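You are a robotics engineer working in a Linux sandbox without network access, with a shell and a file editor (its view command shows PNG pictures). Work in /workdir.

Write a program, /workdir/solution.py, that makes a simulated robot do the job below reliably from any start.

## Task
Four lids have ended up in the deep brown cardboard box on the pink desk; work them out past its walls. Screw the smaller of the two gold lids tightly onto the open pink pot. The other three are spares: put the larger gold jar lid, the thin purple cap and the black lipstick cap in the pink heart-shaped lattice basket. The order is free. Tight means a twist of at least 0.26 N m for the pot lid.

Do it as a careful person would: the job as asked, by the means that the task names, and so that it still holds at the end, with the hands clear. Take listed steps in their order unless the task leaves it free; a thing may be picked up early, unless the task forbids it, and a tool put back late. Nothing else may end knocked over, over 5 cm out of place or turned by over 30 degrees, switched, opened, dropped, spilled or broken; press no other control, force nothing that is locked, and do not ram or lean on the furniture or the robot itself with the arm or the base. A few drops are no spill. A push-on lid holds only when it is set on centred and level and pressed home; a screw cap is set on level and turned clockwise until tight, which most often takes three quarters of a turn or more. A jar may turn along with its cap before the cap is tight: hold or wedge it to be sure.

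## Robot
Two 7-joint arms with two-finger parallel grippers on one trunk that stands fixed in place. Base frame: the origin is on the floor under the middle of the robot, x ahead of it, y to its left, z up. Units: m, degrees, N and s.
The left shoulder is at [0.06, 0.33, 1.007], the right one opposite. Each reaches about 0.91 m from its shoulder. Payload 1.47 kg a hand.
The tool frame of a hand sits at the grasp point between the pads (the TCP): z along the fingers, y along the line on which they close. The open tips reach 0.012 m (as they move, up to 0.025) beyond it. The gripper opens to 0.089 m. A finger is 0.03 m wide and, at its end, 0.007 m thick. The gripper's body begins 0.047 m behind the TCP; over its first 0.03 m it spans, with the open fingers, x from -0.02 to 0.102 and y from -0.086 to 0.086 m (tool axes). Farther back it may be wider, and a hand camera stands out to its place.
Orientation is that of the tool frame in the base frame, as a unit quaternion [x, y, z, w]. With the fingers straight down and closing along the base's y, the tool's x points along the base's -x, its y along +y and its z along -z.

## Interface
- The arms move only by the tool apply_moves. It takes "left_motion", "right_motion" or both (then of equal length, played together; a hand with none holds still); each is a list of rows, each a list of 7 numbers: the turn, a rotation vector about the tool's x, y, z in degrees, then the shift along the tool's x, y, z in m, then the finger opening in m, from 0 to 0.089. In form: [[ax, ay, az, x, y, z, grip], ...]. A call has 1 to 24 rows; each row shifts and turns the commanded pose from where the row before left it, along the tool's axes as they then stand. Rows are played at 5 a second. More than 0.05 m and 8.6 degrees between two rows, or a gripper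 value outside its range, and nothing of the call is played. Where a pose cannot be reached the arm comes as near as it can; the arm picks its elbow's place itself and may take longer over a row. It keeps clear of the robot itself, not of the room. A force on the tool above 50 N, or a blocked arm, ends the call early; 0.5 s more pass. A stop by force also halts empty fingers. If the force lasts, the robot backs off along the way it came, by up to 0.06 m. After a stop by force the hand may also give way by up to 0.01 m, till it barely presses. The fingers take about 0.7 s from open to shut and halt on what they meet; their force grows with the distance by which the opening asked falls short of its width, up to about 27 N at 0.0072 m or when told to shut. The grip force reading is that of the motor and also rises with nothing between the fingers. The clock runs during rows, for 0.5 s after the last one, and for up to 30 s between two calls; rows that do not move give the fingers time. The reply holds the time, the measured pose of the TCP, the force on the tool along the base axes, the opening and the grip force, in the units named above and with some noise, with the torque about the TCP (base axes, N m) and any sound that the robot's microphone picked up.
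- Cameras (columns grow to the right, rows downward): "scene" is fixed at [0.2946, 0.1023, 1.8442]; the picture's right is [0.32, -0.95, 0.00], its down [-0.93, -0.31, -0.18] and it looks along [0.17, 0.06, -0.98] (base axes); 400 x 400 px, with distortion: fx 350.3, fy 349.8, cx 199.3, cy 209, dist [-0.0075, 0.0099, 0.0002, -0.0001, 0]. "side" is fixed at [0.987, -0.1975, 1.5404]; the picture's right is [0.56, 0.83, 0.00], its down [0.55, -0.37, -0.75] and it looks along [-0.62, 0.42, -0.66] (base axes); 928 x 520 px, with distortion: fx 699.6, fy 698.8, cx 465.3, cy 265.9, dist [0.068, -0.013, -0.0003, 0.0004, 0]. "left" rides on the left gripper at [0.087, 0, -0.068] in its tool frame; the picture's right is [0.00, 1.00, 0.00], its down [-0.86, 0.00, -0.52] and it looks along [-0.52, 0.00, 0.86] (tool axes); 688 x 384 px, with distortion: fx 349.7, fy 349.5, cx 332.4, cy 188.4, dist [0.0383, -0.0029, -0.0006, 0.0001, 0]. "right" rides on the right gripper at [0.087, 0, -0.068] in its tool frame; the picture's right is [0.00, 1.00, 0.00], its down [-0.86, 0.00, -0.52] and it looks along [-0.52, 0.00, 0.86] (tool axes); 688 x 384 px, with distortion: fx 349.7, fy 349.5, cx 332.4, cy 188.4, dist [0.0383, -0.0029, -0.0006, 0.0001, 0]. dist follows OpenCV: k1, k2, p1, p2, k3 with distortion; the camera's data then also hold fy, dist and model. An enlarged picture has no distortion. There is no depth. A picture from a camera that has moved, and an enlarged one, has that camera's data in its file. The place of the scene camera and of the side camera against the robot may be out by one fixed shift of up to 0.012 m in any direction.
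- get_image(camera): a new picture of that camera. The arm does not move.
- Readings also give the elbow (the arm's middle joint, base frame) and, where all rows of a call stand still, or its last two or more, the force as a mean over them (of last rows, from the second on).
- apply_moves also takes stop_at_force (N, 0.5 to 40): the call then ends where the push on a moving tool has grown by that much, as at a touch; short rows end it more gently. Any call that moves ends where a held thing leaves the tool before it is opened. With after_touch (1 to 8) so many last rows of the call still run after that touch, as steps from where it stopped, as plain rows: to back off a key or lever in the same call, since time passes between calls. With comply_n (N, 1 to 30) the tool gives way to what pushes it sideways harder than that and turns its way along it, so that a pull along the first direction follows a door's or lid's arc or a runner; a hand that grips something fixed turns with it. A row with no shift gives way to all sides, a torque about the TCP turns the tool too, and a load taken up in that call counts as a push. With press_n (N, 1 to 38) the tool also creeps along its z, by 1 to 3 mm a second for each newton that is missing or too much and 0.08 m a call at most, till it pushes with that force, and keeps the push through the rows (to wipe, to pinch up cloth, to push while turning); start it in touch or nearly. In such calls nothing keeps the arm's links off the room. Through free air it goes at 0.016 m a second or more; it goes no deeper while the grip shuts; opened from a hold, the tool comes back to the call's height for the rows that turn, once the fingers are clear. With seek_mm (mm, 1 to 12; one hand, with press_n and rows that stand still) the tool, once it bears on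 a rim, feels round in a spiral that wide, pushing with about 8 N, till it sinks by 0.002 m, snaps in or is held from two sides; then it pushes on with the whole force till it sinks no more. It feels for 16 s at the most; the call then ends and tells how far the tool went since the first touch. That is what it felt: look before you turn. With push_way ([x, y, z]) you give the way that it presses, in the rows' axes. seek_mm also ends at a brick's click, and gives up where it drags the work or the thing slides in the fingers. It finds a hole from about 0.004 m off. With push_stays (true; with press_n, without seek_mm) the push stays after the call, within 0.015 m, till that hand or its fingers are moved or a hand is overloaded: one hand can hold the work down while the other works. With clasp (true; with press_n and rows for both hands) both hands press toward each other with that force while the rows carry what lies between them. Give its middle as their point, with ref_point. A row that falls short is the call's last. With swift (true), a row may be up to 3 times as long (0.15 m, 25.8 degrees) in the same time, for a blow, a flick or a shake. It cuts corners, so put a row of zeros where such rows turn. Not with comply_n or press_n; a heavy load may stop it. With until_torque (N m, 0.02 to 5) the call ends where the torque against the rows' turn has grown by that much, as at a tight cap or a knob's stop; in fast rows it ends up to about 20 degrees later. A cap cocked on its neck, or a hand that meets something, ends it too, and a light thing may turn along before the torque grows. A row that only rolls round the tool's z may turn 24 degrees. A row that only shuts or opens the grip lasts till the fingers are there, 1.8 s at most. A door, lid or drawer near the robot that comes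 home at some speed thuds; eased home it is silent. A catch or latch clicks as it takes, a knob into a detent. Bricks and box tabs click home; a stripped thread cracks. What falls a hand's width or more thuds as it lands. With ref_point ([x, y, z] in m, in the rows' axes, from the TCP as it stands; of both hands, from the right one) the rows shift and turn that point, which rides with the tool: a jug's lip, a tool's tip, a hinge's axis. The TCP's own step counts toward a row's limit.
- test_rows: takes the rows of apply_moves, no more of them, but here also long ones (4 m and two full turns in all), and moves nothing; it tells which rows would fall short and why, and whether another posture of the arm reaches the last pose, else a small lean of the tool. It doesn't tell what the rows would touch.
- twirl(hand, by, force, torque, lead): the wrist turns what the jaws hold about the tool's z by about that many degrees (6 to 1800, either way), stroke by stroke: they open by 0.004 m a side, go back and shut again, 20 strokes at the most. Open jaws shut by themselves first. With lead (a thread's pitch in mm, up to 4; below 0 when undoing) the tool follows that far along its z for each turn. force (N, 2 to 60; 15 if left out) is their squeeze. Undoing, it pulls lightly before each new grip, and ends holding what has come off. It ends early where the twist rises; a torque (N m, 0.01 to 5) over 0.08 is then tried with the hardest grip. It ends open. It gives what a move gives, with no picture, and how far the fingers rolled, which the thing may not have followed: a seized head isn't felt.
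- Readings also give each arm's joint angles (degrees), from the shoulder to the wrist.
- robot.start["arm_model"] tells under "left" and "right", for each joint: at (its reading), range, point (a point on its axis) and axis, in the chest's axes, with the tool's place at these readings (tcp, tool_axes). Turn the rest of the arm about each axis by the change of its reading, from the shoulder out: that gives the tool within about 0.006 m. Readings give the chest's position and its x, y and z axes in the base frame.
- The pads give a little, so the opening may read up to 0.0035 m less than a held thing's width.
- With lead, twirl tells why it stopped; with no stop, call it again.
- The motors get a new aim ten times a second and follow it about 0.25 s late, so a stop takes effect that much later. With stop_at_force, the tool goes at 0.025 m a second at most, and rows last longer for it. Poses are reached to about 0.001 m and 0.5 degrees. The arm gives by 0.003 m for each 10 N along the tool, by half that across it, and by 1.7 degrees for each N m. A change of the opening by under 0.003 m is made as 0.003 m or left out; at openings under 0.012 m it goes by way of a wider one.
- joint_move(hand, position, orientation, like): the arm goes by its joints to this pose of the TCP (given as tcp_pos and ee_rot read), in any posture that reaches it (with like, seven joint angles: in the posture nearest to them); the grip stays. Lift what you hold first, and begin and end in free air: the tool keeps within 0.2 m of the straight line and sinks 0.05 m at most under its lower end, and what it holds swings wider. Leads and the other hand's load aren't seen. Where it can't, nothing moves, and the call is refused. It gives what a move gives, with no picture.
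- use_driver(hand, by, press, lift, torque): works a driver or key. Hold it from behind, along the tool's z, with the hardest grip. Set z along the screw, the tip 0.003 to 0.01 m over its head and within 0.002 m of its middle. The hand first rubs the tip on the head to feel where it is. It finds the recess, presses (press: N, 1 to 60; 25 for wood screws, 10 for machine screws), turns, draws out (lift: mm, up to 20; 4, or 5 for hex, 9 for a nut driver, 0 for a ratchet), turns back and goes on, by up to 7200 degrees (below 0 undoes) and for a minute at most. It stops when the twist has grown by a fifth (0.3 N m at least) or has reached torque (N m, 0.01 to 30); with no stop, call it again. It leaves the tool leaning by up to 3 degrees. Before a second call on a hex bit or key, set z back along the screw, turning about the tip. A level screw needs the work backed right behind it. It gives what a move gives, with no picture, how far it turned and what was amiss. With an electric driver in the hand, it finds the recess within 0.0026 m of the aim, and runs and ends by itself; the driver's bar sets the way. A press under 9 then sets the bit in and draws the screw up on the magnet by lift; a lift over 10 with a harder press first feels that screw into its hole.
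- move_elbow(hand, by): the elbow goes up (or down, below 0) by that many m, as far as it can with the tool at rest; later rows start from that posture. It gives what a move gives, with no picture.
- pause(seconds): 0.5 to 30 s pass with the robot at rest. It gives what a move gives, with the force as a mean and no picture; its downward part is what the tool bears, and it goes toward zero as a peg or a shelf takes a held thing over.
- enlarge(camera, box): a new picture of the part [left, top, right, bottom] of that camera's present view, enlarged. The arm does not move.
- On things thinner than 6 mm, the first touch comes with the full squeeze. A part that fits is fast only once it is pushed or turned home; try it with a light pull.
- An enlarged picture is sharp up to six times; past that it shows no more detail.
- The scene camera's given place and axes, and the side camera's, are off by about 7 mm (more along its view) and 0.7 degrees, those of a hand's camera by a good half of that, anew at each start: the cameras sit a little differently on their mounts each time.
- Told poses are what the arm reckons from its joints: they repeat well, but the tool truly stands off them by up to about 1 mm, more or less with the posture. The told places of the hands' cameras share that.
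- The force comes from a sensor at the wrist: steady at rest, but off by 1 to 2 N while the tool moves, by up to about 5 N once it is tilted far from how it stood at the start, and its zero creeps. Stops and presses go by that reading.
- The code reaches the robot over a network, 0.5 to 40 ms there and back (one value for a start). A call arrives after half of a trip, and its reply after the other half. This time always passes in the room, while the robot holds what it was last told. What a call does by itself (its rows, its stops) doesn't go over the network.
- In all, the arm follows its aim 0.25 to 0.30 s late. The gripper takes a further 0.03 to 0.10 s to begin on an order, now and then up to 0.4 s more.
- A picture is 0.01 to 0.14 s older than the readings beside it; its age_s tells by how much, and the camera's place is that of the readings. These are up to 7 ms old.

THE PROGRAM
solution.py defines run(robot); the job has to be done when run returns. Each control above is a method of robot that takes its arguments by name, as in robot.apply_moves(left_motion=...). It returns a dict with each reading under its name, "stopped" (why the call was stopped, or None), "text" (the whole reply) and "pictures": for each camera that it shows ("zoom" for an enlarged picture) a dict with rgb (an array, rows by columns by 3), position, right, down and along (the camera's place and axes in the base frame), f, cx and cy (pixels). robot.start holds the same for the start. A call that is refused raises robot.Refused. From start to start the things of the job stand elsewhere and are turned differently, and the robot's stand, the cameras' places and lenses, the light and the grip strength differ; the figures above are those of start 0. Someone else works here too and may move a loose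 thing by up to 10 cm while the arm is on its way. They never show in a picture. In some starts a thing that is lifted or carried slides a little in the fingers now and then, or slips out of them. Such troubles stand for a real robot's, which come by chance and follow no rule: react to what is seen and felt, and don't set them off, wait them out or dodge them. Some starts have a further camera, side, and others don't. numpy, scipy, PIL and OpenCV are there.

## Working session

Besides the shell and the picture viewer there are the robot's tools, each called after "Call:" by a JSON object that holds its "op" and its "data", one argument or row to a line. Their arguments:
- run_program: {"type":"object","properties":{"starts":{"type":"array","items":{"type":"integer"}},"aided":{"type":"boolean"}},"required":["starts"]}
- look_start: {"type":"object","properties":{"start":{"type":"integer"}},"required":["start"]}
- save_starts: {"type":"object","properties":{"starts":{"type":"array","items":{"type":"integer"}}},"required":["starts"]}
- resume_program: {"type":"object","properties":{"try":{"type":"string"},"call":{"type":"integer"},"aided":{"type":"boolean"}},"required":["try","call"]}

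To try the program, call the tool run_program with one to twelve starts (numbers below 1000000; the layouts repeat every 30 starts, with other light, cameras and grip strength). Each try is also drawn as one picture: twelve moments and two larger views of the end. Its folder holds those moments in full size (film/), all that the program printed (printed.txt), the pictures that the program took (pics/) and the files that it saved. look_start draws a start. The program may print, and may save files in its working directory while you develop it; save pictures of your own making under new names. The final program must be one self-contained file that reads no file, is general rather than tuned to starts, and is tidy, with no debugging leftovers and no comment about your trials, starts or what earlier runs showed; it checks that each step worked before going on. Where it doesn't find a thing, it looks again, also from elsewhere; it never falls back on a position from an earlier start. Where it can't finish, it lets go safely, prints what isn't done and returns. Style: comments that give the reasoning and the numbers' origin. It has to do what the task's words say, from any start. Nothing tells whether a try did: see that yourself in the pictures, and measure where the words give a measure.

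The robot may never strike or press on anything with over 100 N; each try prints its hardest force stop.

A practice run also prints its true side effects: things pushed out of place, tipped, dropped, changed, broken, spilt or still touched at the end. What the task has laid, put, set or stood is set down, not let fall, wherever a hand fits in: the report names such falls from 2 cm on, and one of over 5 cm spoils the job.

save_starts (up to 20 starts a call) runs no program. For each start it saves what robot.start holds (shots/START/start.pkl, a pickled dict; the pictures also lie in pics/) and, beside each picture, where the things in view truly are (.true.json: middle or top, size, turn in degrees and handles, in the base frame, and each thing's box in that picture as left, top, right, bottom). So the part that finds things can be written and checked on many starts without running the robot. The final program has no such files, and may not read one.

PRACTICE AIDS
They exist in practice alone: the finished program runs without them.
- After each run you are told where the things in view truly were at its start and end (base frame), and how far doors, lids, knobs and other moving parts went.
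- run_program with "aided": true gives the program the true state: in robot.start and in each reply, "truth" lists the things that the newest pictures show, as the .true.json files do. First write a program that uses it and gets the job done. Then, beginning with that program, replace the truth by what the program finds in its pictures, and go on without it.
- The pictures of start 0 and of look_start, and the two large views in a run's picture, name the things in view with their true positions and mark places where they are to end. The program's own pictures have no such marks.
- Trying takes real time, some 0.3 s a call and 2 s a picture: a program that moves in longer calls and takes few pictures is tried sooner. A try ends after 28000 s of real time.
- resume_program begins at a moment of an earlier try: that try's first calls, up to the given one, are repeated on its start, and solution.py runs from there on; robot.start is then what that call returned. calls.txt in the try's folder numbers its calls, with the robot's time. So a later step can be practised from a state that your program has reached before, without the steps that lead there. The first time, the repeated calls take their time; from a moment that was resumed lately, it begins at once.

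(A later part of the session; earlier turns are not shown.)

Call:
{"op": "run_program", "data": {
  "starts": [160,190,105,106,107,108,109,110,111,112,113,114]
}}

```text
start 160: the program ran to its end; ended at 599 s after 332 calls; force stops 0; side effects: none; picture: runs/050_start160/film.png
truly, at the start (base frame, m): rose balm pot middle [0.552, -0.189, 0.797], turned 122.0 degrees; jar lid middle [0.745, -0.13, 0.786], turned -90.0 degrees; lattice basket top [0.813, 0.187, 0.779], turned -90.0 degrees; lipstick cap middle [0.685, -0.18, 0.8], turned -90.0 degrees; marker cap middle [0.675, -0.12, 0.808], turned -90.0 degrees; gold hair clip middle [0.545, 0.032, 0.78], turned -2.0 degrees; finger ring middle [0.627, 0.113, 0.798], turned -93.0 degrees; finger ring middle [0.627, 0.144, 0.798], turned -94.0 degrees; finger ring middle [0.625, 0.171, 0.798], turned -78.0 degrees; finger ring middle [0.627, 0.082, 0.798], turned -84.0 degrees; finger ring middle [0.621, 0.201, 0.798], turned -88.0 degrees; finger ring middle [0.629, 0.051, 0.798], turned -79.0 degrees
truly, at the end (base frame, m): rose balm pot middle [0.554, -0.19, 0.797], turned 119.0 degrees; jar lid middle [0.81, 0.197, 0.786], turned 74.0 degrees; lattice basket top [0.811, 0.187, 0.779], turned -90.0 degrees; lipstick cap middle [0.831, 0.215, 0.814], turned -157.0 degrees; marker cap middle [0.823, 0.144, 0.808], turned -168.0 degrees
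truly, parts that move: calculator seven key slides from 0 (shut) to 3 (open) mm: -0 at the start, -0 to -0 on the way, -0 at the end; card terminal ok key slides from 0 (shut) to 3 (open) mm: -0 at the start, -0 to -0 on the way, -0 at the end; calculator clear key slides from 0 (shut) to 3 (open) mm: -0 at the start, -0 to -0 on the way, -0 at the end; calculator one key slides from 0 (shut) to 3 (open) mm: -0 at the start, -0 to -0 on the way, -0 at the end; calculator four key slides from 0 (shut) to 3 (open) mm: -0 at the start, -0 to -0 on the way, -0 at the end; calculator zero key slides from 0 (shut) to 3 (open) mm: -0 at the start, -0 to -0 on the way, -0 at the end; calculator two key slides from 0 (shut) to 3 (open) mm: -0 at the start, -0 to -0 on the way, -0 at the end; calculator five key slides from 0 (shut) to 3 (open) mm: -0 at the start, -0 to -0 on the way, -0 at the end
the pot lid is screwed on with a twist of 0.42 N m

start 190: the program ran to its end; ended at 710 s after 359 calls; force stops 0; side effects: none; picture: runs/050_start190/film.png
truly, at the start (base frame, m): rose balm pot middle [0.552, -0.189, 0.797], turned 122.0 degrees; jar lid middle [0.745, -0.13, 0.786], turned -90.0 degrees; lattice basket top [0.813, 0.187, 0.779], turned -90.0 degrees; lipstick cap middle [0.685, -0.18, 0.8], turned -90.0 degrees; marker cap middle [0.675, -0.12, 0.808], turned -90.0 degrees; gold hair clip middle [0.545, 0.032, 0.78], turned -2.0 degrees
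truly, at the end (base frame, m): rose balm pot middle [0.554, -0.189, 0.797], turned 114.0 degrees; jar lid middle [0.813, 0.201, 0.786], turned 90.0 degrees; lattice basket top [0.813, 0.187, 0.779], turned -90.0 degrees; lipstick cap middle [0.83, 0.193, 0.814], turned 69.0 degrees; marker cap middle [0.827, 0.145, 0.808], turned 132.0 degrees
truly, parts that move: calculator seven key slides from 0 (shut) to 3 (open) mm: -0 at the start, -0 to -0 on the way, -0 at the end; card terminal ok key slides from 0 (shut) to 3 (open) mm: -0 at the start, -0 to -0 on the way, -0 at the end; calculator clear key slides from 0 (shut) to 3 (open) mm: -0 at the start, -0 to -0 on the way, -0 at the end; calculator one key slides from 0 (shut) to 3 (open) mm: -0 at the start, -0 to -0 on the way, -0 at the end; calculator four key slides from 0 (shut) to 3 (open) mm: -0 at the start, -0 to -0 on the way, -0 at the end; calculator zero key slides from 0 (shut) to 3 (open) mm: -0 at the start, -0 to -0 on the way, -0 at the end; calculator two key slides from 0 (shut) to 3 (open) mm: -0 at the start, -0 to -0 on the way, -0 at the end; calculator five key slides from 0 (shut) to 3 (open) mm: -0 at the start, -0 to -0 on the way, -0 at the end
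put the lipstick cap in the basket: the lipstick cap is not in the basket
put the lipstick cap in the basket: the hand has no room at the lipstick cap
put the lipstick cap in the basket: the hand has no room at the lipstick cap
put the lipstick cap in the basket: the hand has no room at the lipstick cap
the pot lid is screwed on with a twist of 0.43 N m
put the lipstick cap in the basket: the hand has no room at the lipstick cap
put the lipstick cap in the basket: the hand has no room at the lipstick cap
put the lipstick cap in the basket: the hand has no room at the lipstick cap
put the lipstick cap in the basket: the hand has no room at the lipstick cap
NOT DONE: put the lipstick cap in the basket

start 105: the program ran to its end; ended at 429 s after 249 calls; force stops 0; side effects: none; picture: runs/050_start105/film.png
truly, at the start (base frame, m): rose balm pot middle [0.404, 0.113, 0.797], turned 123.0 degrees; jar lid middle [0.595, 0.02, 0.786], turned -90.0 degrees; lattice basket top [0.663, 0.337, 0.779], turned -90.0 degrees; lipstick cap middle [0.535, -0.03, 0.8], turned -90.0 degrees; marker cap middle [0.525, 0.03, 0.808], turned -90.0 degrees; gold hair clip middle [0.395, 0.182, 0.78], turned -2.0 degrees; finger ring middle [0.479, 0.202, 0.798], turned -79.0 degrees; finger ring middle [0.477, 0.232, 0.798], turned -84.0 degrees; finger ring middle [0.477, 0.263, 0.798], turned -93.0 degrees; open mailing box middle [0.57, -0.03, 0.82], turned -90.0 degrees; finger ring middle [0.477, 0.294, 0.798], turned -94.0 degrees; finger ring middle [0.522, 0.207, 0.798], turned -82.0 degrees; finger ring middle [0.518, 0.234, 0.798], turned -81.0 degrees; finger ring middle [0.475, 0.321, 0.798], turned -78.0 degrees; finger ring middle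 [0.519, 0.264, 0.798], turned -80.0 degrees
truly, at the end (base frame, m): rose balm pot middle [0.41, 0.117, 0.797], turned 108.0 degrees; jar lid middle [0.661, 0.353, 0.786], turned 60.0 degrees; lattice basket top [0.66, 0.337, 0.779], turned -89.0 degrees; lipstick cap middle [0.677, 0.295, 0.8], turned 74.0 degrees; marker cap middle [0.649, 0.297, 0.808], turned 89.0 degrees; finger ring middle [0.471, 0.352, 0.798], turned -88.0 degrees; finger ring middle [0.475, 0.321, 0.798], turned -78.0 degrees; finger ring middle [0.477, 0.294, 0.798], turned -94.0 degrees; finger ring middle [0.477, 0.263, 0.798], turned -93.0 degrees; finger ring middle [0.477, 0.232, 0.798], turned -84.0 degrees; finger ring middle [0.512, 0.322, 0.798], turned -92.0 degrees; finger ring middle [0.513, 0.355, 0.798], turned -86.0 degrees; finger ring middle [0.513, 0.297, 0.798], turned -79.0 degrees; pot lid middle [0.41, 0.117, 0.817], turned 55.0 degrees; finger ring middle [0.479, 0.202, 0.798], turned -79.0 degrees; ring tray middle [0.496, 0.279, 0.791], turned -87.0 degrees
truly, parts that move: card terminal ok key slides from 0 (shut) to 3 (open) mm: -0 at the start, -0 to -0 on the way, -0 at the end; calculator seven key slides from 0 (shut) to 3 (open) mm: -0 at the start, -0 to -0 on the way, -0 at the end; calculator clear key slides from 0 (shut) to 3 (open) mm: -0 at the start, -0 to -0 on the way, -0 at the end; calculator one key slides from 0 (shut) to 3 (open) mm: -0 at the start, -0 to -0 on the way, -0 at the end; calculator four key slides from 0 (shut) to 3 (open) mm: -0 at the start, -0 to -0 on the way, -0 at the end; calculator zero key slides from 0 (shut) to 3 (open) mm: -0 at the start, -0 to -0 on the way, -0 at the end; calculator two key slides from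 0 (shut) to 3 (open) mm: -0 at the start, -0 to -0 on the way, -0 at the end; calculator five key slides from 0 (shut) to 3 (open) mm: -0 at the start, -0 to -0 on the way, -0 at the end
the pot lid is screwed on with a twist of 0.39 N m

start 106: the program ran to its end; ended at 453 s after 260 calls; force stops 0; side effects: none; picture: runs/050_start106/film.png
truly, at the start (base frame, m): rose balm pot middle [0.413, -0.048, 0.797], turned 13.0 degrees; jar lid middle [0.595, 0.07, 0.786], turned -90.0 degrees; lattice basket top [0.663, 0.387, 0.779], turned -90.0 degrees; lipstick cap middle [0.535, 0.02, 0.8], turned -90.0 degrees; marker cap middle [0.525, 0.08, 0.808], turned -90.0 degrees; gold hair clip middle [0.395, 0.232, 0.78], turned -2.0 degrees; finger ring middle [0.479, 0.251, 0.798], turned -79.0 degrees; finger ring middle [0.477, 0.282, 0.798], turned -84.0 degrees; finger ring middle [0.477, 0.313, 0.798], turned -93.0 degrees; finger ring middle [0.522, 0.257, 0.798], turned -82.0 degrees; finger ring middle [0.518, 0.284, 0.798], turned -81.0 degrees; finger ring middle [0.477, 0.344, 0.798], turned -94.0 degrees; finger ring middle [0.519, 0.314, 0.798], turned -80.0 degrees; finger ring middle [0.475, 0.371, 0.798], turned -78.0 degrees; ring tray middle [0.496, 0.329, 0.791], turned -87.0 degrees
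truly, at the end (base frame, m): rose balm pot middle [0.417, -0.046, 0.797], turned 5.0 degrees; jar lid middle [0.664, 0.405, 0.786], turned 57.0 degrees; lattice basket top [0.663, 0.387, 0.779], turned -90.0 degrees; lipstick cap middle [0.689, 0.351, 0.8], turned 87.0 degrees; marker cap middle [0.651, 0.34, 0.806], turned 65.0 degrees; finger ring middle [0.477, 0.344, 0.798], turned -94.0 degrees; finger ring middle [0.477, 0.313, 0.798], turned -93.0 degrees; finger ring middle [0.475, 0.371, 0.798], turned -78.0 degrees; finger ring middle [0.477, 0.282, 0.798], turned -84.0 degrees; finger ring middle [0.471, 0.402, 0.798], turned -88.0 degrees; finger ring middle [0.479, 0.251, 0.798], turned -79.0 degrees; gold hair clip middle [0.395, 0.232, 0.78], turned -2.0 degrees; finger ring middle [0.514, 0.347, 0.798], turned -79.0 degrees; finger ring middle [0.512, 0.372, 0.798], turned -92.0 degrees; finger ring middle [0.519, 0.314, 0.798], turned -80.0 degrees; finger ring middle [0.518, 0.284, 0.798], turned -81.0 degrees
truly, parts that move: pink desk upper left drawer slides from 0 (shut) to 220 (open) mm: 0 at the start, 0 to 0 on the way, 0 at the end; card terminal ok key slides from 0 (shut) to 3 (open) mm: -0 at the start, -0 to -0 on the way, -0 at the end; calculator clear key slides from 0 (shut) to 3 (open) mm: -0 at the start, -0 to -0 on the way, -0 at the end; calculator one key slides from 0 (shut) to 3 (open) mm: -0 at the start, -0 to -0 on the way, -0 at the end; calculator four key slides from 0 (shut) to 3 (open) mm: -0 at the start, -0 to -0 on the way, -0 at the end; calculator seven key slides from 0 (shut) to 3 (open) mm: -0 at the start, -0 to -0 on the way, -0 at the end; calculator zero key slides from 0 (shut) to 3 (open) mm: -0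 at the start, -0 to -0 on the way, -0 at the end; calculator two key slides from 0 (shut) to 3 (open) mm: -0 at the start, -0 to -0 on the way, -0 at the end
the pot lid is screwed on with a twist of 0.38 N m

start 107: the program ran to its end; ended at 504 s after 282 calls; force stops 0; side effects: none; picture: runs/050_start107/film.png
truly, at the start (base frame, m): rose balm pot middle [0.464, 0.079, 0.797], turned -76.0 degrees; jar lid middle [0.645, 0.02, 0.786], turned -90.0 degrees; lattice basket top [0.713, 0.337, 0.779], turned -90.0 degrees; lipstick cap middle [0.585, -0.03, 0.8], turned -90.0 degrees; marker cap middle [0.575, 0.03, 0.808], turned -90.0 degrees; gold hair clip middle [0.445, 0.182, 0.78], turned -2.0 degrees; finger ring middle [0.529, 0.202, 0.798], turned -79.0 degrees; finger ring middle [0.527, 0.232, 0.798], turned -84.0 degrees; finger ring middle [0.527, 0.263, 0.798], turned -93.0 degrees; finger ring middle [0.527, 0.294, 0.798], turned -94.0 degrees; finger ring middle [0.572, 0.207, 0.798], turned -82.0 degrees; finger ring middle [0.568, 0.234, 0.798], turned -81.0 degrees; finger ring middle [0.525, 0.321, 0.798], turned -78.0 degrees; finger ring middle [0.569, 0.264, 0.798], turned -80.0 degrees; ring tray middle [0.546, 0.279, 0.791], turned -87.0 degrees; finger ring middle [0.521, 0.352, 0.798], turned -88.0 degrees
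truly, at the end (base frame, m): rose balm pot middle [0.467, 0.081, 0.797], turned -80.0 degrees; jar lid middle [0.712, 0.354, 0.786], turned 25.0 degrees; lattice basket top [0.713, 0.338, 0.779], turned -90.0 degrees; lipstick cap middle [0.735, 0.302, 0.8], turned 75.0 degrees; marker cap middle [0.704, 0.302, 0.808], turned 56.0 degrees; finger ring middle [0.521, 0.352, 0.798], turned -88.0 degrees; finger ring middle [0.525, 0.321, 0.798], turned -78.0 degrees; finger ring middle [0.527, 0.294, 0.798], turned -94.0 degrees; finger ring middle [0.527, 0.263, 0.798], turned -93.0 degrees
truly, parts that move: card terminal ok key slides from 0 (shut) to 3 (open) mm: -0 at the start, -0 to -0 on the way, -0 at the end; calculator seven key slides from 0 (shut) to 3 (open) mm: -0 at the start, -0 to -0 on the way, -0 at the end; calculator clear key slides from 0 (shut) to 3 (open) mm: -0 at the start, -0 to -0 on the way, -0 at the end; calculator one key slides from 0 (shut) to 3 (open) mm: -0 at the start, -0 to -0 on the way, -0 at the end; calculator four key slides from 0 (shut) to 3 (open) mm: -0 at the start, -0 to -0 on the way, -0 at the end; calculator zero key slides from 0 (shut) to 3 (open) mm: -0 at the start, -0 to -0 on the way, -0 at the end; calculator two key slides from 0 (shut) to 3 (open) mm: -0 at the start, -0 to -0 on the way, -0 at the end; calculator five key slides from 0 (shut) to 3 (open) mm: -0 at the start, -0 to -0 on the way, -0 at the end
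put the jar lid in the basket: the jar lid slipped out of the fingers
the pot lid is screwed on with a twist of 0.42 N m

start 108: the program ran to its end; ended at 432 s after 251 calls; force stops 0; side effects: none; picture: runs/050_start108/film.png
truly, at the start (base frame, m): rose balm pot middle [0.45, -0.039, 0.797], turned -37.0 degrees; jar lid middle [0.645, -0.03, 0.786], turned -90.0 degrees; lipstick cap middle [0.585, -0.08, 0.8], turned -90.0 degrees; marker cap middle [0.575, -0.02, 0.808], turned -90.0 degrees; gold hair clip middle [0.445, 0.132, 0.78], turned -2.0 degrees; open mailing box middle [0.62, -0.08, 0.82], turned -90.0 degrees; finger ring middle [0.527, 0.182, 0.798], turned -84.0 degrees; finger ring middle [0.529, 0.151, 0.798], turned -79.0 degrees; finger ring middle [0.527, 0.213, 0.798], turned -93.0 degrees; finger ring middle [0.527, 0.244, 0.798], turned -94.0 degrees; finger ring middle [0.525, 0.271, 0.798], turned -78.0 degrees; finger ring middle [0.568, 0.184, 0.798], turned -81.0 degrees; finger ring middle [0.572, 0.157, 0.798], turned -82.0 degrees; finger ring middle [0.521, 0.301, 0.798], turned -88.0 degrees; finger ring middle [0.569, 0.214, 0.798], turned -80.0 degrees; ring tray middle [0.546, 0.229, 0.791], turned -87.0 degrees
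truly, at the end (base frame, m): rose balm pot middle [0.455, -0.038, 0.797], turned -47.0 degrees; jar lid middle [0.715, 0.302, 0.786], turned 63.0 degrees; lipstick cap middle [0.736, 0.24, 0.8], turned 90.0 degrees; marker cap middle [0.704, 0.251, 0.808], turned 86.0 degrees; finger ring middle [0.521, 0.301, 0.798], turned -88.0 degrees; finger ring middle [0.525, 0.271, 0.798], turned -78.0 degrees; finger ring middle [0.527, 0.244, 0.798], turned -94.0 degrees
truly, parts that move: calculator seven key slides from 0 (shut) to 3 (open) mm: -0 at the start, -0 to -0 on the way, -0 at the end; card terminal ok key slides from 0 (shut) to 3 (open) mm: -0 at the start, -0 to -0 on the way, -0 at the end; calculator clear key slides from 0 (shut) to 3 (open) mm: -0 at the start, -0 to -0 on the way, -0 at the end; calculator one key slides from 0 (shut) to 3 (open) mm: -0 at the start, -0 to -0 on the way, -0 at the end; calculator four key slides from 0 (shut) to 3 (open) mm: -0 at the start, -0 to -0 on the way, -0 at the end; calculator zero key slides from 0 (shut) to 3 (open) mm: -0 at the start, -0 to -0 on the way, -0 at the end; calculator two key slides from 0 (shut) to 3 (open) mm: -0 at the start, -0 to -0 on the way, -0 at the end; calculator five key slides from 0 (shut) to 3 (open) mm: -0 at the start, -0 to -0 on the way, -0 at the end
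the pot lid is screwed on with a twist of 0.41 N m

start 109: the program ran to its end; ended at 438 s after 251 calls; force stops 0; side effects: none; picture: runs/050_start109/film.png
truly, at the start (base frame, m): rose balm pot middle [0.443, 0.133, 0.797], turned 143.0 degrees; jar lid middle [0.645, 0.07, 0.786], turned -90.0 degrees; lattice basket top [0.713, 0.387, 0.779], turned -90.0 degrees; lipstick cap middle [0.585, 0.02, 0.8], turned -90.0 degrees; marker cap middle [0.575, 0.08, 0.808], turned -90.0 degrees; gold hair clip middle [0.445, 0.232, 0.78], turned -2.0 degrees
truly, at the end (base frame, m): rose balm pot middle [0.448, 0.134, 0.797], turned 119.0 degrees; jar lid middle [0.713, 0.399, 0.786], turned 70.0 degrees; lattice basket top [0.713, 0.383, 0.779], turned -91.0 degrees; lipstick cap middle [0.728, 0.343, 0.8], turned 65.0 degrees; marker cap middle [0.7, 0.35, 0.808], turned 62.0 degrees; pot lid middle [0.448, 0.134, 0.817], turned 43.0 degrees; gold hair clip middle [0.445, 0.232, 0.78], turned -2.0 degrees; finger ring middle [0.527, 0.313, 0.798], turned -93.0 degrees; finger ring middle [0.527, 0.344, 0.798], turned -94.0 degrees; finger ring middle [0.525, 0.371, 0.798], turned -78.0 degrees; finger ring middle [0.527, 0.282, 0.798], turned -84.0 degrees; finger ring middle [0.521, 0.402, 0.798], turned -88.0 degrees; finger ring middle [0.529, 0.252, 0.798], turned -79.0 degrees
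truly, parts that move: card terminal ok key slides from 0 (shut) to 3 (open) mm: -0 at the start, -0 to -0 on the way, -0 at the end; calculator seven key slides from 0 (shut) to 3 (open) mm: -0 at the start, -0 to -0 on the way, -0 at the end; calculator clear key slides from 0 (shut) to 3 (open) mm: -0 at the start, -0 to -0 on the way, -0 at the end; calculator one key slides from 0 (shut) to 3 (open) mm: -0 at the start, -0 to -0 on the way, -0 at the end; calculator four key slides from 0 (shut) to 3 (open) mm: -0 at the start, -0 to -0 on the way, -0 at the end; calculator zero key slides from 0 (shut) to 3 (open) mm: -0 at the start, -0 to -0 on the way, -0 at the end; calculator two key slides from 0 (shut) to 3 (open) mm: -0 at the start, -0 to -0 on the way, -0 at the end; calculator five key slides from 0 (shut) to 3 (open) mm: -0 at the start, -0 to -0 on the way, -0 at the end
the pot lid is screwed on with a twist of 0.42 N m

start 110: the program ran to its end; ended at 464 s after 267 calls; force stops 0; side effects: none; picture: runs/050_start110/film.png
truly, at the start (base frame, m): rose balm pot middle [0.374, 0.013, 0.797], turned 173.0 degrees; jar lid middle [0.545, 0.07, 0.786], turned -90.0 degrees; lattice basket top [0.613, 0.387, 0.779], turned -90.0 degrees; lipstick cap middle [0.485, 0.02, 0.8], turned -90.0 degrees; marker cap middle [0.475, 0.08, 0.808], turned -90.0 degrees; open mailing box middle [0.52, 0.02, 0.82], turned -90.0 degrees; pot lid middle [0.55, -0.04, 0.786], turned -90.0 degrees; finger ring middle [0.429, 0.251, 0.798], turned -79.0 degrees; gold hair clip middle [0.345, 0.232, 0.78], turned -2.0 degrees; finger ring middle [0.427, 0.282, 0.798], turned -84.0 degrees; finger ring middle [0.472, 0.257, 0.798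], turned -82.0 degrees; finger ring middle [0.427, 0.313, 0.798], turned -93.0 degrees; finger ring middle [0.468, 0.284, 0.798], turned -81.0 degrees; finger ring middle [0.469, 0.314, 0.798], turned -80.0 degrees; finger ring middle [0.427, 0.344, 0.798], turned -94.0 degrees; ring tray middle [0.446, 0.329, 0.791], turned -87.0 degrees
truly, at the end (base frame, m): rose balm pot middle [0.379, 0.013, 0.797], turned 170.0 degrees; jar lid middle [0.612, 0.402, 0.786], turned 57.0 degrees; lattice basket top [0.613, 0.385, 0.779], turned -90.0 degrees; lipstick cap middle [0.637, 0.344, 0.8], turned 75.0 degrees; marker cap middle [0.604, 0.347, 0.808], turned 91.0 degrees; finger ring middle [0.427, 0.344, 0.798], turned -94.0 degrees; finger ring middle [0.427, 0.313, 0.798], turned -93.0 degrees; finger ring middle [0.425, 0.371, 0.798], turned -78.0 degrees; finger ring middle [0.427, 0.282, 0.798], turned -84.0 degrees; finger ring middle [0.421, 0.402, 0.798], turned -88.0 degrees; finger ring middle [0.429, 0.251, 0.798], turned -79.0 degrees; finger ring middle [0.464, 0.347, 0.798], turned -79.0 degrees; finger ring middle [0.462, 0.372, 0.798], turned -92.0 degrees; finger ring middle [0.469, 0.314, 0.798], turned -80.0 degrees; finger ring middle [0.468, 0.284, 0.798], turned -81.0 degrees; ring tray middle [0.446, 0.329, 0.791], turned -87.0 degrees
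truly, parts that move: card terminal ok key slides from 0 (shut) to 3 (open) mm: -0 at the start, -0 to -0 on the way, -0 at the end; calculator seven key slides from 0 (shut) to 3 (open) mm: -0 at the start, -0 to -0 on the way, -0 at the end; calculator four key slides from 0 (shut) to 3 (open) mm: -0 at the start, -0 to -0 on the way, -0 at the end; calculator clear key slides from 0 (shut) to 3 (open) mm: -0 at the start, -0 to -0 on the way, -0 at the end; calculator one key slides from 0 (shut) to 3 (open) mm: -0 at the start, -0 to -0 on the way, -0 at the end; calculator zero key slides from 0 (shut) to 3 (open) mm: -0 at the start, -0 to -0 on the way, -0 at the end; calculator two key slides from 0 (shut) to 3 (open) mm: -0 at the start, -0 to -0 on the way, -0 at the end; calculator five key slides from 0 (shut) to 3 (open) mm: -0 at the start, -0 to -0 on the way, -0 at the end
the pot lid is screwed on with a twist of 0.45 N m

start 111: the program ran to its end; ended at 454 s after 265 calls; force stops 0; side effects: none; picture: runs/050_start111/film.png
truly, at the start (base frame, m): rose balm pot middle [0.391, -0.141, 0.797], turned -67.0 degrees; jar lid middle [0.595, 0.02, 0.786], turned -90.0 degrees; lattice basket top [0.663, 0.337, 0.779], turned -90.0 degrees; lipstick cap middle [0.535, -0.03, 0.8], turned -90.0 degrees; marker cap middle [0.525, 0.03, 0.808], turned -90.0 degrees; finger ring middle [0.479, 0.201, 0.798], turned -79.0 degrees; gold hair clip middle [0.395, 0.182, 0.78], turned -2.0 degrees; finger ring middle [0.477, 0.232, 0.798], turned -84.0 degrees; open mailing box middle [0.57, -0.03, 0.82], turned -90.0 degrees; finger ring middle [0.522, 0.207, 0.798], turned -82.0 degrees
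truly, at the end (base frame, m): rose balm pot middle [0.395, -0.14, 0.797], turned -76.0 degrees; jar lid middle [0.66, 0.359, 0.786], turned -117.0 degrees; lattice basket top [0.659, 0.338, 0.779], turned -90.0 degrees; lipstick cap middle [0.679, 0.302, 0.8], turned 67.0 degrees; marker cap middle [0.65, 0.31, 0.808], turned 65.0 degrees; finger ring middle [0.471, 0.352, 0.798], turned -88.0 degrees; finger ring middle [0.475, 0.321, 0.798], turned -78.0 degrees; finger ring middle [0.477, 0.294, 0.798], turned -94.0 degrees; pot lid middle [0.395, -0.14, 0.817], turned 39.0 degrees; finger ring middle [0.477, 0.263, 0.798], turned -93.0 degrees; finger ring middle [0.477, 0.232, 0.798], turned -84.0 degrees; finger ring middle [0.512, 0.322, 0.798], turned -92.0 degrees; finger ring middle [0.513, 0.354, 0.798], turned -86.0 degrees; finger ring middle [0.514, 0.297, 0.798], turned -79.0 degrees; finger ring middle [0.479, 0.201, 0.798], turned -79.0 degrees; ring tray middle [0.496, 0.279, 0.791], turned -87.0 degrees
truly, parts that move: card terminal ok key slides from 0 (shut) to 3 (open) mm: -0 at the start, -0 to -0 on the way, -0 at the end; calculator seven key slides from 0 (shut) to 3 (open) mm: -0 at the start, -0 to -0 on the way, -0 at the end; calculator clear key slides from 0 (shut) to 3 (open) mm: -0 at the start, -0 to -0 on the way, -0 at the end; calculator one key slides from 0 (shut) to 3 (open) mm: -0 at the start, -0 to -0 on the way, -0 at the end; calculator four key slides from 0 (shut) to 3 (open) mm: -0 at the start, -0 to -0 on the way, -0 at the end; calculator zero key slides from 0 (shut) to 3 (open) mm: -0 at the start, -0 to -0 on the way, -0 at the end; calculator two key slides from 0 (shut) to 3 (open) mm: -0 at the start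, -0 to -0 on the way, -0 at the end; calculator five key slides from 0 (shut) to 3 (open) mm: -0 at the start, -0 to -0 on the way, -0 at the end
put the jar lid in the basket: the jar lid slipped out of the fingers
the pot lid is screwed on with a twist of 0.39 N m

start 112: the program ran to its end; ended at 490 s after 282 calls; force stops 0; side effects: none; picture: runs/050_start112/film.png
truly, at the start (base frame, m): rose balm pot middle [0.407, -0.239, 0.797], turned 55.0 degrees; jar lid middle [0.595, -0.03, 0.786], turned -90.0 degrees; lattice basket top [0.663, 0.287, 0.779], turned -90.0 degrees; lipstick cap middle [0.535, -0.08, 0.8], turned -90.0 degrees; marker cap middle [0.525, -0.02, 0.808], turned -90.0 degrees; pot lid middle [0.6, -0.14, 0.786], turned -90.0 degrees; open mailing box middle [0.57, -0.08, 0.82], turned -90.0 degrees; finger ring middle [0.479, 0.152, 0.798], turned -79.0 degrees; finger ring middle [0.477, 0.182, 0.798], turned -84.0 degrees; gold hair clip middle [0.395, 0.132, 0.78], turned -2.0 degrees; finger ring middle [0.477, 0.213, 0.798], turned -93.0 degrees; finger ring middle [0.522, 0.157, 0.798], turned -82.0 degrees; finger ring middle [0.477, 0.244, 0.798], turned -94.0 degrees; finger ring middle [0.518, 0.184, 0.798], turned -81.0 degrees; finger ring middle [0.519, 0.214, 0.798], turned -80.0 degrees; finger ring middle [0.475, 0.271, 0.798], turned -78.0 degrees
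truly, at the end (base frame, m): rose balm pot middle [0.409, -0.237, 0.797], turned 42.0 degrees; jar lid middle [0.665, 0.304, 0.786], turned 37.0 degrees; lattice basket top [0.663, 0.288, 0.779], turned -90.0 degrees; lipstick cap middle [0.694, 0.247, 0.8], turned 78.0 degrees; marker cap middle [0.656, 0.256, 0.808], turned 87.0 degrees; pot lid middle [0.409, -0.237, 0.817], turned 21.0 degrees; finger ring middle [0.471, 0.302, 0.798], turned -88.0 degrees; finger ring middle [0.475, 0.271, 0.798], turned -78.0 degrees; finger ring middle [0.477, 0.244, 0.798], turned -94.0 degrees; finger ring middle [0.513, 0.305, 0.798], turned -86.0 degrees; finger ring middle [0.477, 0.213, 0.798], turned -93.0 degrees; finger ring middle [0.512, 0.272, 0.798], turned -92.0 degrees; finger ring middle [0.513, 0.247, 0.798], turned -79.0 degrees; finger ring middle [0.477, 0.182, 0.798], turned -84.0 degrees
truly, parts that move: pink desk upper left drawer slides from 0 (shut) to 220 (open) mm: 0 at the start, 0 to 0 on the way, 0 at the end; card terminal ok key slides from 0 (shut) to 3 (open) mm: -0 at the start, -0 to -0 on the way, -0 at the end; calculator seven key slides from 0 (shut) to 3 (open) mm: -0 at the start, -0 to -0 on the way, -0 at the end; calculator clear key slides from 0 (shut) to 3 (open) mm: -0 at the start, -0 to -0 on the way, -0 at the end; calculator one key slides from 0 (shut) to 3 (open) mm: -0 at the start, -0 to -0 on the way, -0 at the end; calculator four key slides from 0 (shut) to 3 (open) mm: -0 at the start, -0 to -0 on the way, -0 at the end; calculator zero key slides from 0 (shut) to 3 (open) mm: -0 at the start, -0 to -0 on the way, -0 at the end; calculator two key slides from 0 (shut) to 3 (open) mm: -0 at the start, -0 to -0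 on the way, -0 at the end
put the jar lid in the basket: the jar lid slipped out of the fingers
the pot lid is screwed on with a twist of 0.43 N m

start 113: the program ran to its end; ended at 430 s after 250 calls; force stops 0; side effects: none; picture: runs/050_start113/film.png
truly, at the start (base frame, m): rose balm pot middle [0.462, 0.146, 0.797], turned 15.0 degrees; jar lid middle [0.645, 0.07, 0.786], turned -90.0 degrees; lattice basket top [0.713, 0.387, 0.779], turned -90.0 degrees; lipstick cap middle [0.585, 0.02, 0.8], turned -90.0 degrees; marker cap middle [0.575, 0.08, 0.808], turned -90.0 degrees; open mailing box middle [0.62, 0.02, 0.82], turned -90.0 degrees; pot lid middle [0.65, -0.04, 0.786], turned -90.0 degrees; gold hair clip middle [0.445, 0.232, 0.78], turned -2.0 degrees
truly, at the end (base frame, m): rose balm pot middle [0.467, 0.149, 0.797], turned 2.0 degrees; jar lid middle [0.712, 0.4, 0.786], turned 69.0 degrees; lattice basket top [0.712, 0.387, 0.779], turned -89.0 degrees; lipstick cap middle [0.734, 0.347, 0.8], turned 105.0 degrees; marker cap middle [0.703, 0.348, 0.808], turned 69.0 degrees; pot lid middle [0.467, 0.149, 0.817], turned 51.0 degrees; gold hair clip middle [0.445, 0.232, 0.78], turned -2.0 degrees; finger ring middle [0.527, 0.344, 0.798], turned -94.0 degrees; finger ring middle [0.527, 0.313, 0.798], turned -93.0 degrees; finger ring middle [0.525, 0.371, 0.798], turned -78.0 degrees; finger ring middle [0.527, 0.282, 0.798], turned -84.0 degrees; finger ring middle [0.521, 0.401, 0.798], turned -88.0 degrees; finger ring middle [0.529, 0.251, 0.798], turned -79.0 degrees
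truly, parts that move: card terminal ok key slides from 0 (shut) to 3 (open) mm: -0 at the start, -0 to -0 on the way, -0 at the end; calculator seven key slides from 0 (shut) to 3 (open) mm: -0 at the start, -0 to -0 on the way, -0 at the end; calculator clear key slides from 0 (shut) to 3 (open) mm: -0 at the start, -0 to -0 on the way, -0 at the end; calculator one key slides from 0 (shut) to 3 (open) mm: -0 at the start, -0 to -0 on the way, -0 at the end; calculator four key slides from 0 (shut) to 3 (open) mm: -0 at the start, -0 to -0 on the way, -0 at the end; calculator zero key slides from 0 (shut) to 3 (open) mm: -0 at the start, -0 to -0 on the way, -0 at the end; calculator two key slides from 0 (shut) to 3 (open) mm: -0 at the start, -0 to -0 on the way, -0 at the end; calculator five key slides from 0 (shut) to 3 (open) mm: -0 at the start, -0 to -0 on the way, -0 at the end
the pot lid is screwed on with a twist of 0.41 N m

start 114: the program ran to its end; ended at 447 s after 261 calls; force stops 0; side effects: none; picture: runs/050_start114/film.png
truly, at the start (base frame, m): rose balm pot middle [0.423, -0.016, 0.797], turned 92.0 degrees; jar lid middle [0.595, 0.02, 0.786], turned -90.0 degrees; lattice basket top [0.663, 0.337, 0.779], turned -90.0 degrees; lipstick cap middle [0.535, -0.03, 0.8], turned -90.0 degrees; marker cap middle [0.525, 0.03, 0.808], turned -90.0 degrees; gold hair clip middle [0.395, 0.182, 0.78], turned -2.0 degrees; finger ring middle [0.479, 0.201, 0.798], turned -79.0 degrees; finger ring middle [0.477, 0.232, 0.798], turned -84.0 degrees; finger ring middle [0.477, 0.263, 0.798], turned -93.0 degrees; finger ring middle [0.522, 0.207, 0.798], turned -82.0 degrees; finger ring middle [0.518, 0.234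, 0.798], turned -81.0 degrees; finger ring middle [0.477, 0.294, 0.798], turned -94.0 degrees; finger ring middle [0.519, 0.264, 0.798], turned -80.0 degrees; finger ring middle [0.475, 0.321, 0.798], turned -78.0 degrees; ring tray middle [0.496, 0.279, 0.791], turned -87.0 degrees; finger ring middle [0.514, 0.297, 0.798], turned -79.0 degrees
truly, at the end (base frame, m): rose balm pot middle [0.426, -0.016, 0.797], turned 89.0 degrees; jar lid middle [0.664, 0.352, 0.786], turned 58.0 degrees; lattice basket top [0.663, 0.337, 0.779], turned -90.0 degrees; lipstick cap middle [0.683, 0.297, 0.8], turned 85.0 degrees; marker cap middle [0.653, 0.301, 0.808], turned 65.0 degrees; finger ring middle [0.471, 0.352, 0.798], turned -88.0 degrees; finger ring middle [0.475, 0.321, 0.798], turned -78.0 degrees; finger ring middle [0.477, 0.294, 0.798], turned -94.0 degrees; finger ring middle [0.477, 0.263, 0.798], turned -93.0 degrees; finger ring middle [0.477, 0.232, 0.798], turned -84.0 degrees; finger ring middle [0.512, 0.322, 0.798], turned -92.0 degrees; finger ring middle [0.513, 0.354, 0.798], turned -86.0 degrees; finger ring middle [0.514, 0.297, 0.798], turned -79.0 degrees; finger ring middle [0.479, 0.201, 0.798], turned -79.0 degrees; ring tray middle [0.496, 0.279, 0.791], turned -87.0 degrees; finger ring middle [0.519, 0.264, 0.798], turned -80.0 degrees
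truly, parts that move: card terminal ok key slides from 0 (shut) to 3 (open) mm: -0 at the start, -0 to -0 on the way, -0 at the end; calculator seven key slides from 0 (shut) to 3 (open) mm: -0 at the start, -0 to -0 on the way, -0 at the end; calculator clear key slides from 0 (shut) to 3 (open) mm: -0 at the start, -0 to -0 on the way, -0 at the end; calculator one key slides from 0 (shut) to 3 (open) mm: -0 at the start, -0 to -0 on the way, -0 at the end; calculator four key slides from 0 (shut) to 3 (open) mm: -0 at the start, -0 to -0 on the way, -0 at the end; calculator zero key slides from 0 (shut) to 3 (open) mm: -0 at the start, -0 to -0 on the way, -0 at the end; calculator two key slides from 0 (shut) to 3 (open) mm: -0 at the start, -0 to -0 on the way, -0 at the end; calculator five key slides from 0 (shut) to 3 (open) mm: -0 at the start, -0 to -0 on the way, -0 at the end
the pot lid is screwed on with a twist of 0.40 N m
```

```bash
cd /workdir; ls runs/050_start190/pics/*.png | xargs -n1 basename | tr '\n' ' '; cat dev/src/50_desk.py
```

```text
000_left.png 000_right.png 000_scene.png 000_side.png 008_right.png 014_left.png 017_left.png 022_left.png 025_left.png 029_left.png 032_left.png 035_left.png 041_right.png 045_right.png 048_right.png 051_right.png 055_right.png 058_right.png 061_right.png 068_left.png 071_left.png 077_right.png 081_right.png 094_right.png 098_right.png 119_left.png 123_left.png 135_left.png 138_left.png 150_left.png 160_left.png 166_right.png 169_right.png 188_left.png 191_left.png 202_left.png 213_left.png 218_right.png 222_right.png 240_left.png 244_left.png 253_left.png 265_left.png 268_left.png 271_left.png 274_left.png 278_left.png 283_right.png 287_right.png 298_right.png 301_right.png 311_right.png 333_right.png 385_right.png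 392_left.png 396_left.png 400_left.png 403_left.png # ---------------------------------------------------------------------------- what is on the desk

SEAT_DEPTH = 0.007  # the lid drops this far over the pot's neck before the threads meet


class DeskTop:
    """The desk as the first pictures show it. As an obstacle it stands for the other things on it. Their height
    is a guess, so the hand keeps off them by choice, but never gives up because of them."""

    STEP, CELLS = 0.005, 241

    def __init__(self, pictures, box):
        foot = box.centre - box.length / 2 * Z
        points = level_grid(foot, self.STEP * (self.CELLS // 2), self.STEP)
        self.origin, self.top = points[0], foot[2] + 0.035
        self.pictures = [picture.split(box.hull())[1] for picture in pictures]
        bare = coloured(self.pictures, "desk", points, 0.08) | (box.inset(points) > -0.02)
        bare = ndimage.binary_closing(bare.reshape(self.CELLS, -1), np.ones((3, 3)))  # over its trim line
        parts, _ = ndimage.label(bare)
        bare = parts == parts[self.CELLS // 2, self.CELLS // 2]
        hull = cv2.convexHull(cv2.findNonZero(bare.astype(np.uint8)))
        self.extent = cv2.fillConvexPoly(np.zeros(bare.shape), hull, 1)
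        self.distances = (ndimage.distance_transform_edt(bare) - ndimage.distance_transform_edt(~bare)) * self.STEP

    def lookup(self, table, points):
        cells = (points - self.origin)[..., 1::-1].reshape(-1, 2) / self.STEP
        return ndimage.map_coordinates(table, cells.T, order=1).reshape(points.shape[:-1])

    def bears(self, points):
        return self.lookup(self.extent, points) > 0.5

    def was_plain(self, points):
        """Whether at least three of the pictures show these points, all with nothing but desk behind them."""
        unlike = np.array([picture.sample("desk", picture.pixels(points)) for picture in self.pictures])
        return ((unlike < 0.08).sum(0) >= 3) & ~(unlike >= 0.08).any(0)

    def free(self, points):
        """The level distance from the nearest edge or other thing; below zero on one."""
        return self.lookup(self.distances, points)

    def gap(self, points):
        gap = outside(self.free(points), points[..., 2] - self.top)
        return np.maximum(gap, 0.03 * gap)


class Desk:
    """Where things are, kept up to date from the hands' cameras."""

    def __init__(self, robot):
        self.robot, self.readings = robot, dict(robot.start)
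        self.arms = [Arm(robot, self.readings, name) for name in ("left", "right")]
        self.box, self.basket = Box(), Basket()
        self.pot = Cylinder("pot", "white", 0.060, 0.044, coloured_width=0.047)
        self.pot_lid = Cylinder("pot lid", "gold", 0.061, 0.014)
        self.jar_lid = Cylinder("jar lid", "gold", 0.082, 0.014)
        self.caps = [Cylinder("purple cap", "purple", 0.016, 0.059), Cylinder("lipstick cap", "black", 0.022, 0.042)]
        self.things = [self.box, self.basket, self.pot, self.pot_lid, self.jar_lid, *self.caps]
        self.top = self.level = None  # the desk top's map and its z
        self.lid_on_pot = False

    @property
    def clear_height(self):
        """A TCP height from which fingers and load pass over all that stands on the desk."""
        return self.level + 0.23

    def other(self, arm):
        return self.arms[arm is self.arms[0]]

    def nearest(self, point):
        return min(self.arms, key=lambda arm: apart(arm.shoulder, point))

    @property
    def basket_arm(self):
        return self.arms[0] if self.basket.axes is None else self.nearest(self.basket.centre)

    def known(self, *but):
        return [thing for thing in self.things if thing.axes is not None and thing not in but]

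    def containers(self):
        return [thing for thing in self.known() if isinstance(thing, Container)]

    def in_basket(self, points):
        return self.basket.axes is not None and self.basket.inset(points) > 0

    def round(self, thing):
        """What is in the way of a hand at this thing."""
        on_bare_desk = self.box.inset(thing.centre) < 0 < self.top.free(thing.centre)
        others = [Walls(other, thing.centre) if isinstance(other, Container) else other for other in self.known(thing)]
        return others + [self.top] * bool(on_bare_desk)

    def felt(self, thing, height):
        """A touch a little off the expected height corrects the desk's level; higher up, the thing lies on another."""
        on_floor = height < 0.005
        self.level += height * on_floor
        for moved in self.known() if on_floor else [thing]:
            moved.centre = moved.centre + height * Z

    def bare_place(self):
        """The middle of a patch of plain desk that both arms can reach."""
        points = level_grid(at_height(self.box.centre, self.level), 0.3, 0.005)
        free = [-thing.inset(points) if isinstance(thing, Container) else thing.gap(points) for thing in self.known()]
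        free = np.minimum(np.min(np.array(free) - 0.02, axis=0), self.top.free(points)).clip(max=0.07)
        return points[np.argmax(free - sum(arm.stretch(points + 0.03 * Z, FINGERS_DOWN) for arm in self.arms) / 2)]

    def places(self, thing, middle, reach):
        """Points round `middle` on whatever would bear the thing there."""
        points = level_grid(at_height(middle, self.level), reach, 0.004)
        for base in self.known(thing):
            if isinstance(base, Container):
                points[base.inset(points) > 0, 2] += base.FLOOR
            elif base.tilted or thing is self.pot:
                continue
            elif base is self.pot or base.flat and base.radius > thing.radius:
                points[apart(points, base.centre) < base.radius, 2] = base.top - SEAT_DEPTH * (base is self.pot)
        if thing is self.pot_lid and self.lid_on_pot:  # the two may have been moved together
            return np.vstack([points, points[points[:, 2] == self.level] + (self.pot.length - SEAT_DEPTH) * Z])
        return points

    def settle(self, thing, axes):
        """Note where a thing that was let go comes to rest: on its end or its side, on what lies under it."""
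        upright = thing.flat or abs(axes[2, 2]) > 0.7
        rise = thing.length / 2 if upright else thing.radius
        put(thing, np.r_[self.places(thing, thing.centre, 0)[-1] + rise * Z, bearing(axes[:, 2]), 90 * (not upright)])

    def spot(self, picture, thing, middle, reach):
        """The best pose of a lid, a cap or the pot, and its score. What is in the box only shows through its top."""
        through, rest = picture.split(self.box.rim())
        pose, score = None, 0.0
        if thing.axes is not None:
            pose, score = spot_again([through if self.box.inset(thing.centre) > 0 else rest], thing)
            if score > CLEAR and not thing.may_lean:
                return pose, score
            if score > SEEN * STILL_THERE:
                middle, reach = thing.centre, 0.04
        places = self.places(thing, middle, reach)
        fresh = spot_cylinder([through], thing, places[self.box.inset(places) > 0])
        if fresh[1] <= SEEN:
            fresh = self.spot_outside(rest, thing, places[(self.box.inset(places) < 0) & self.top.bears(places)])
        if thing.may_lean:
            inside = self.box.inset(places) > 0
            rival = best_of([self.spot_fallen(through, thing, places[inside]),
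                             self.spot_fallen(rest, thing, places[~inside])])
            if rival[1] > max(TILT_SEEN, fresh[1] + 0.1):
                fresh = rival
        return fresh if fresh[1] > max(SEEN, score + 0.05) else (pose, score)

    def spot_fallen(self, picture, lid, places):
        """A lid that has slipped may end up tilted in or at a container. The other lid could pass for that."""
        for other in {self.jar_lid, self.pot_lid} & set(self.known(lid)):
            picture = picture.split(other.centre + other.surface() @ other.axes.T)[1]
        near = np.max([base.inset(places) for base in self.containers()], axis=0) > -0.05
        return spot_tilted(picture, lid, places[near & (places[:, 2] < self.level + 0.005)], self.containers())

    def spot_outside(self, picture, thing, places):
        """Other things on the desk have gold and black patches too, and the basket has dark corners, so those
        colours have to score more. On the open desk the black cap also has to be seen from steeply above, and
        to be no part of something else: desk or box shows all round it, or desk showed at first where it is now."""
        def on_its_own(spines):
            ring = spines.mean(1, keepdims=True) + (thing.length / 2 + 0.007) * heading(np.arange(0, 360, 15))
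            desk = picture.sample("desk", picture.pixels(ring)) < 0.08
            ringed = (desk.mean(1) > 0.5) & ((desk | picture.in_line(self.box.hull(), ring)).mean(1) > 0.85)
            return ringed | self.top.was_plain(spines).all(1)

        black = thing.colour == "black"
        if black:
            steep = apart(places, picture.place) < 0.6 * (picture.place[2] - self.level)
            places = places[self.in_basket(places) | steep & on_its_own(places[:, None] + thing.radius * Z)]
        pose, score = spot_cylinder([picture], thing, places)
        if pose is None:
            return pose, score
        stowed = thing is not self.pot_lid and self.in_basket(pose[:3])
        if black:
            spine = pose[:3] + np.outer([-0.3, 0, 0.3], thing.length * pose_axes(pose)[:, 2])
            believed = score > SURE and (stowed or on_its_own(spine[None])[0])
        else:
            believed = score > SURE or stowed or thing.colour != "gold"
        return (pose, score) if believed else (None, 0.0)

    def see(self, picture, thing, middle, reach):
        """Look for a thing within `reach` of a point, and note its place if it shows."""
        if thing is self.basket:
            needed, (pose, score) = BASKET_SEEN, spot_basket(picture, thing, at_height(middle, self.level), reach)
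        elif thing is self.box:
            middles = level_grid(at_height(middle, self.level + thing.length / 2), reach, 0.015)
            needed, (pose, score) = CLEAR, spot_box([picture], thing, middles, [0.008, 0.008, 0, 4, 0], 0.0002)
        else:
            needed, (pose, score) = SEEN, self.spot(picture, thing, middle, reach)
        if score <= needed:  # if it is partly hidden, the older place is the better one
            return score > needed * STILL_THERE and thing.axes is not None and apart(pose, thing.centre) < 0.007
        put(thing, pose)
        if thing is self.pot_lid:
            self.lid_on_pot = pose[2] > self.level + self.pot.length - SEAT_DEPTH
            if self.lid_on_pot:
                put(self.pot, np.r_[pose[:2], self.level + self.pot.length / 2, 0, 0])
        return True

    def view(self, arm, target, distance=0.28, **angles):
        self.other(arm).park()
        return arm.view(at_height(target, self.level + 0.045), distance, self.clear_height, **angles)

    def survey(self):
        """Find the box, measure each hand camera's errors over it, and take a first look at everything."""
        pictures = [Picture(data) for data in self.robot.start["pictures"].values()]
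        box_pose = self.find_box(pictures)
        put(self.box, box_pose)
        self.level = box_pose[2] - self.box.length / 2
        views = self.calibrate([self.look_round(arm) for arm in self.arms])
        box_pose, _ = refit_box(views, self.box, box_pose)
        put(self.box, box_pose)
        self.level = box_pose[2] - self.box.length / 2
        self.top = DeskTop(views, self.box)
        for thing in (self.jar_lid, self.pot_lid, *self.caps, self.pot):
            reach = 0.4 if thing is self.pot else 0.12
            pose, score = best_of([self.spot(picture, thing, self.box.centre, reach) for picture in views])
            if score > SEEN:
                put(thing, pose)

    def find_box(self, pictures):
        """Anywhere in front of the robot, at any usual table height; the arms may be hiding it at first.
        The hands stay as high as they are until a closer look has borne out the box, and so the desk's level."""
        middles = np.vstack([level_grid(np.array([0.6, 0, z]), 0.6, 0.025) for z in np.arange(0.66, 1.0, 0.04)])
        ring = 0.2 * heading(np.arange(0, 360, 30)) - self.box.length / 2 * Z  # much of it is the pink desk
        height = min(arm.pos[2] for arm in self.arms)
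        for _ in range(3):
            brown = middles[coloured(pictures, "brown", middles, 0.2)]
            on_desk = brown[coloured(pictures, "pink", brown[:, None] + ring, 0.1).mean(1) > 0.3]
            guess, _ = spot_box(pictures, self.box, on_desk, [0.016, 0.016, 0.016, 8, 0], 0.004)
            if guess is not None:
                arm = self.nearest(guess)
                self.other(arm).park()
                closer = arm.view(guess[:3], 0.3, height)
                pose, score = refit_box([closer], self.box, guess) if closer else (guess, 0.0)
                if score > SEEN:
                    return pose
                middles = middles[apart(middles, guess) > 0.1]
            for arm in self.arms:
                arm.park()
            cameras = self.robot.start["pictures"]
            pictures = [Picture(self.robot.get_image(camera=name)["pictures"][name]) for name in cameras]
        raise Setback("no camera shows the box")

    def look_round(self, arm):
        """Views of one patch from many sides fix most of the mount's error, views of other patches the rest."""
        aside = 0.1 * np.sign(arm.shoulder[1]) * Y
        patch = self.box.centre + aside
        views = [self.view(arm, self.box.centre)]
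        views += [self.view(arm, patch, 0.34, side=side, slant=slant)
                  for side, slant in ((-70, -15), (-70, 25), (0, 0), (70, 25), (70, -15))]
        views = [picture for picture in views + [self.view(arm, patch + aside - 0.1 * X, 0.3)] if picture]
        if len(views) < 4:
            raise Setback(f"the {arm.name} camera cannot be brought over the desk")
        return views

    def calibrate(self, views):
        """Note each hand camera's errors from its views, and give all the views corrected."""
        for arm, own, mount in zip(self.arms, views, mounting_errors(views, at_height(self.box.centre, self.level))):
            arm.mount, arm.cast = mount, np.median([picture.cast for picture in own], axis=0)
            for picture in own:
                picture.correct(mount).cast = arm.cast
        return sum(views, [])

    def look_for(self, arm, thing, looks):
        """Try (arm, place, distance, side, slant) looks until the thing shows; note its neighbours' places too."""
        for looker, place, distance, side, slant in looks:
            picture = self.view(looker, place, distance, side=side, slant=slant)
            if picture is None:
                continue
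            if thing is not self.box and apart(self.box.centre, place) < 0.16:
                self.see(picture, self.box, self.box.centre, 0.12)
            if not self.see(picture, thing, place, 0.3):
                continue
            if distance > 0.3 or apart(thing.centre, place) > 0.05:  # only believed if it also shows from right above
                place, thing.axes = thing.centre, None
                picture = self.view(arm, place) or self.view(self.other(arm), place) or picture
                if not self.see(picture, thing, place, 0.04):
                    continue
            for other in self.known(thing, self.box):
                if apart(other.centre, place) < 0.16 and not (other is self.pot and self.lid_on_pot):
                    self.see(picture, other, other.centre, 0.12)
            return True
        return False

    def revisit(self, arm, thing):
        """Look at a thing's last place from above; glare or a wall may hide it, so then from two other sides."""
        angles = (0, 0), (70, 20), (-70, 20)
        return self.look_for(arm, thing, [(arm, thing.centre, 0.28, side, slant) for side, slant in angles])

    def locate(self, arm, thing):
        """Look at a thing, and search the desk for it if it is gone."""
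        if thing.centre is not None and self.revisit(arm, thing):
            return
        thing.axes = None
        places = [] if thing is self.basket else [base.centre for base in self.containers()]
        places += [self.box.centre + [x, y, 0] for y in (0.25, 0, -0.2) for x in (0.12, -0.12)]
        if not self.look_for(arm, thing, [(self.nearest(place), place, 0.36, side, slant)
                                          for place in places for side, slant in ((0, 0), (60, 20))]):
            raise Impasse(f"the {thing.name} is not to be seen on the desk")
```

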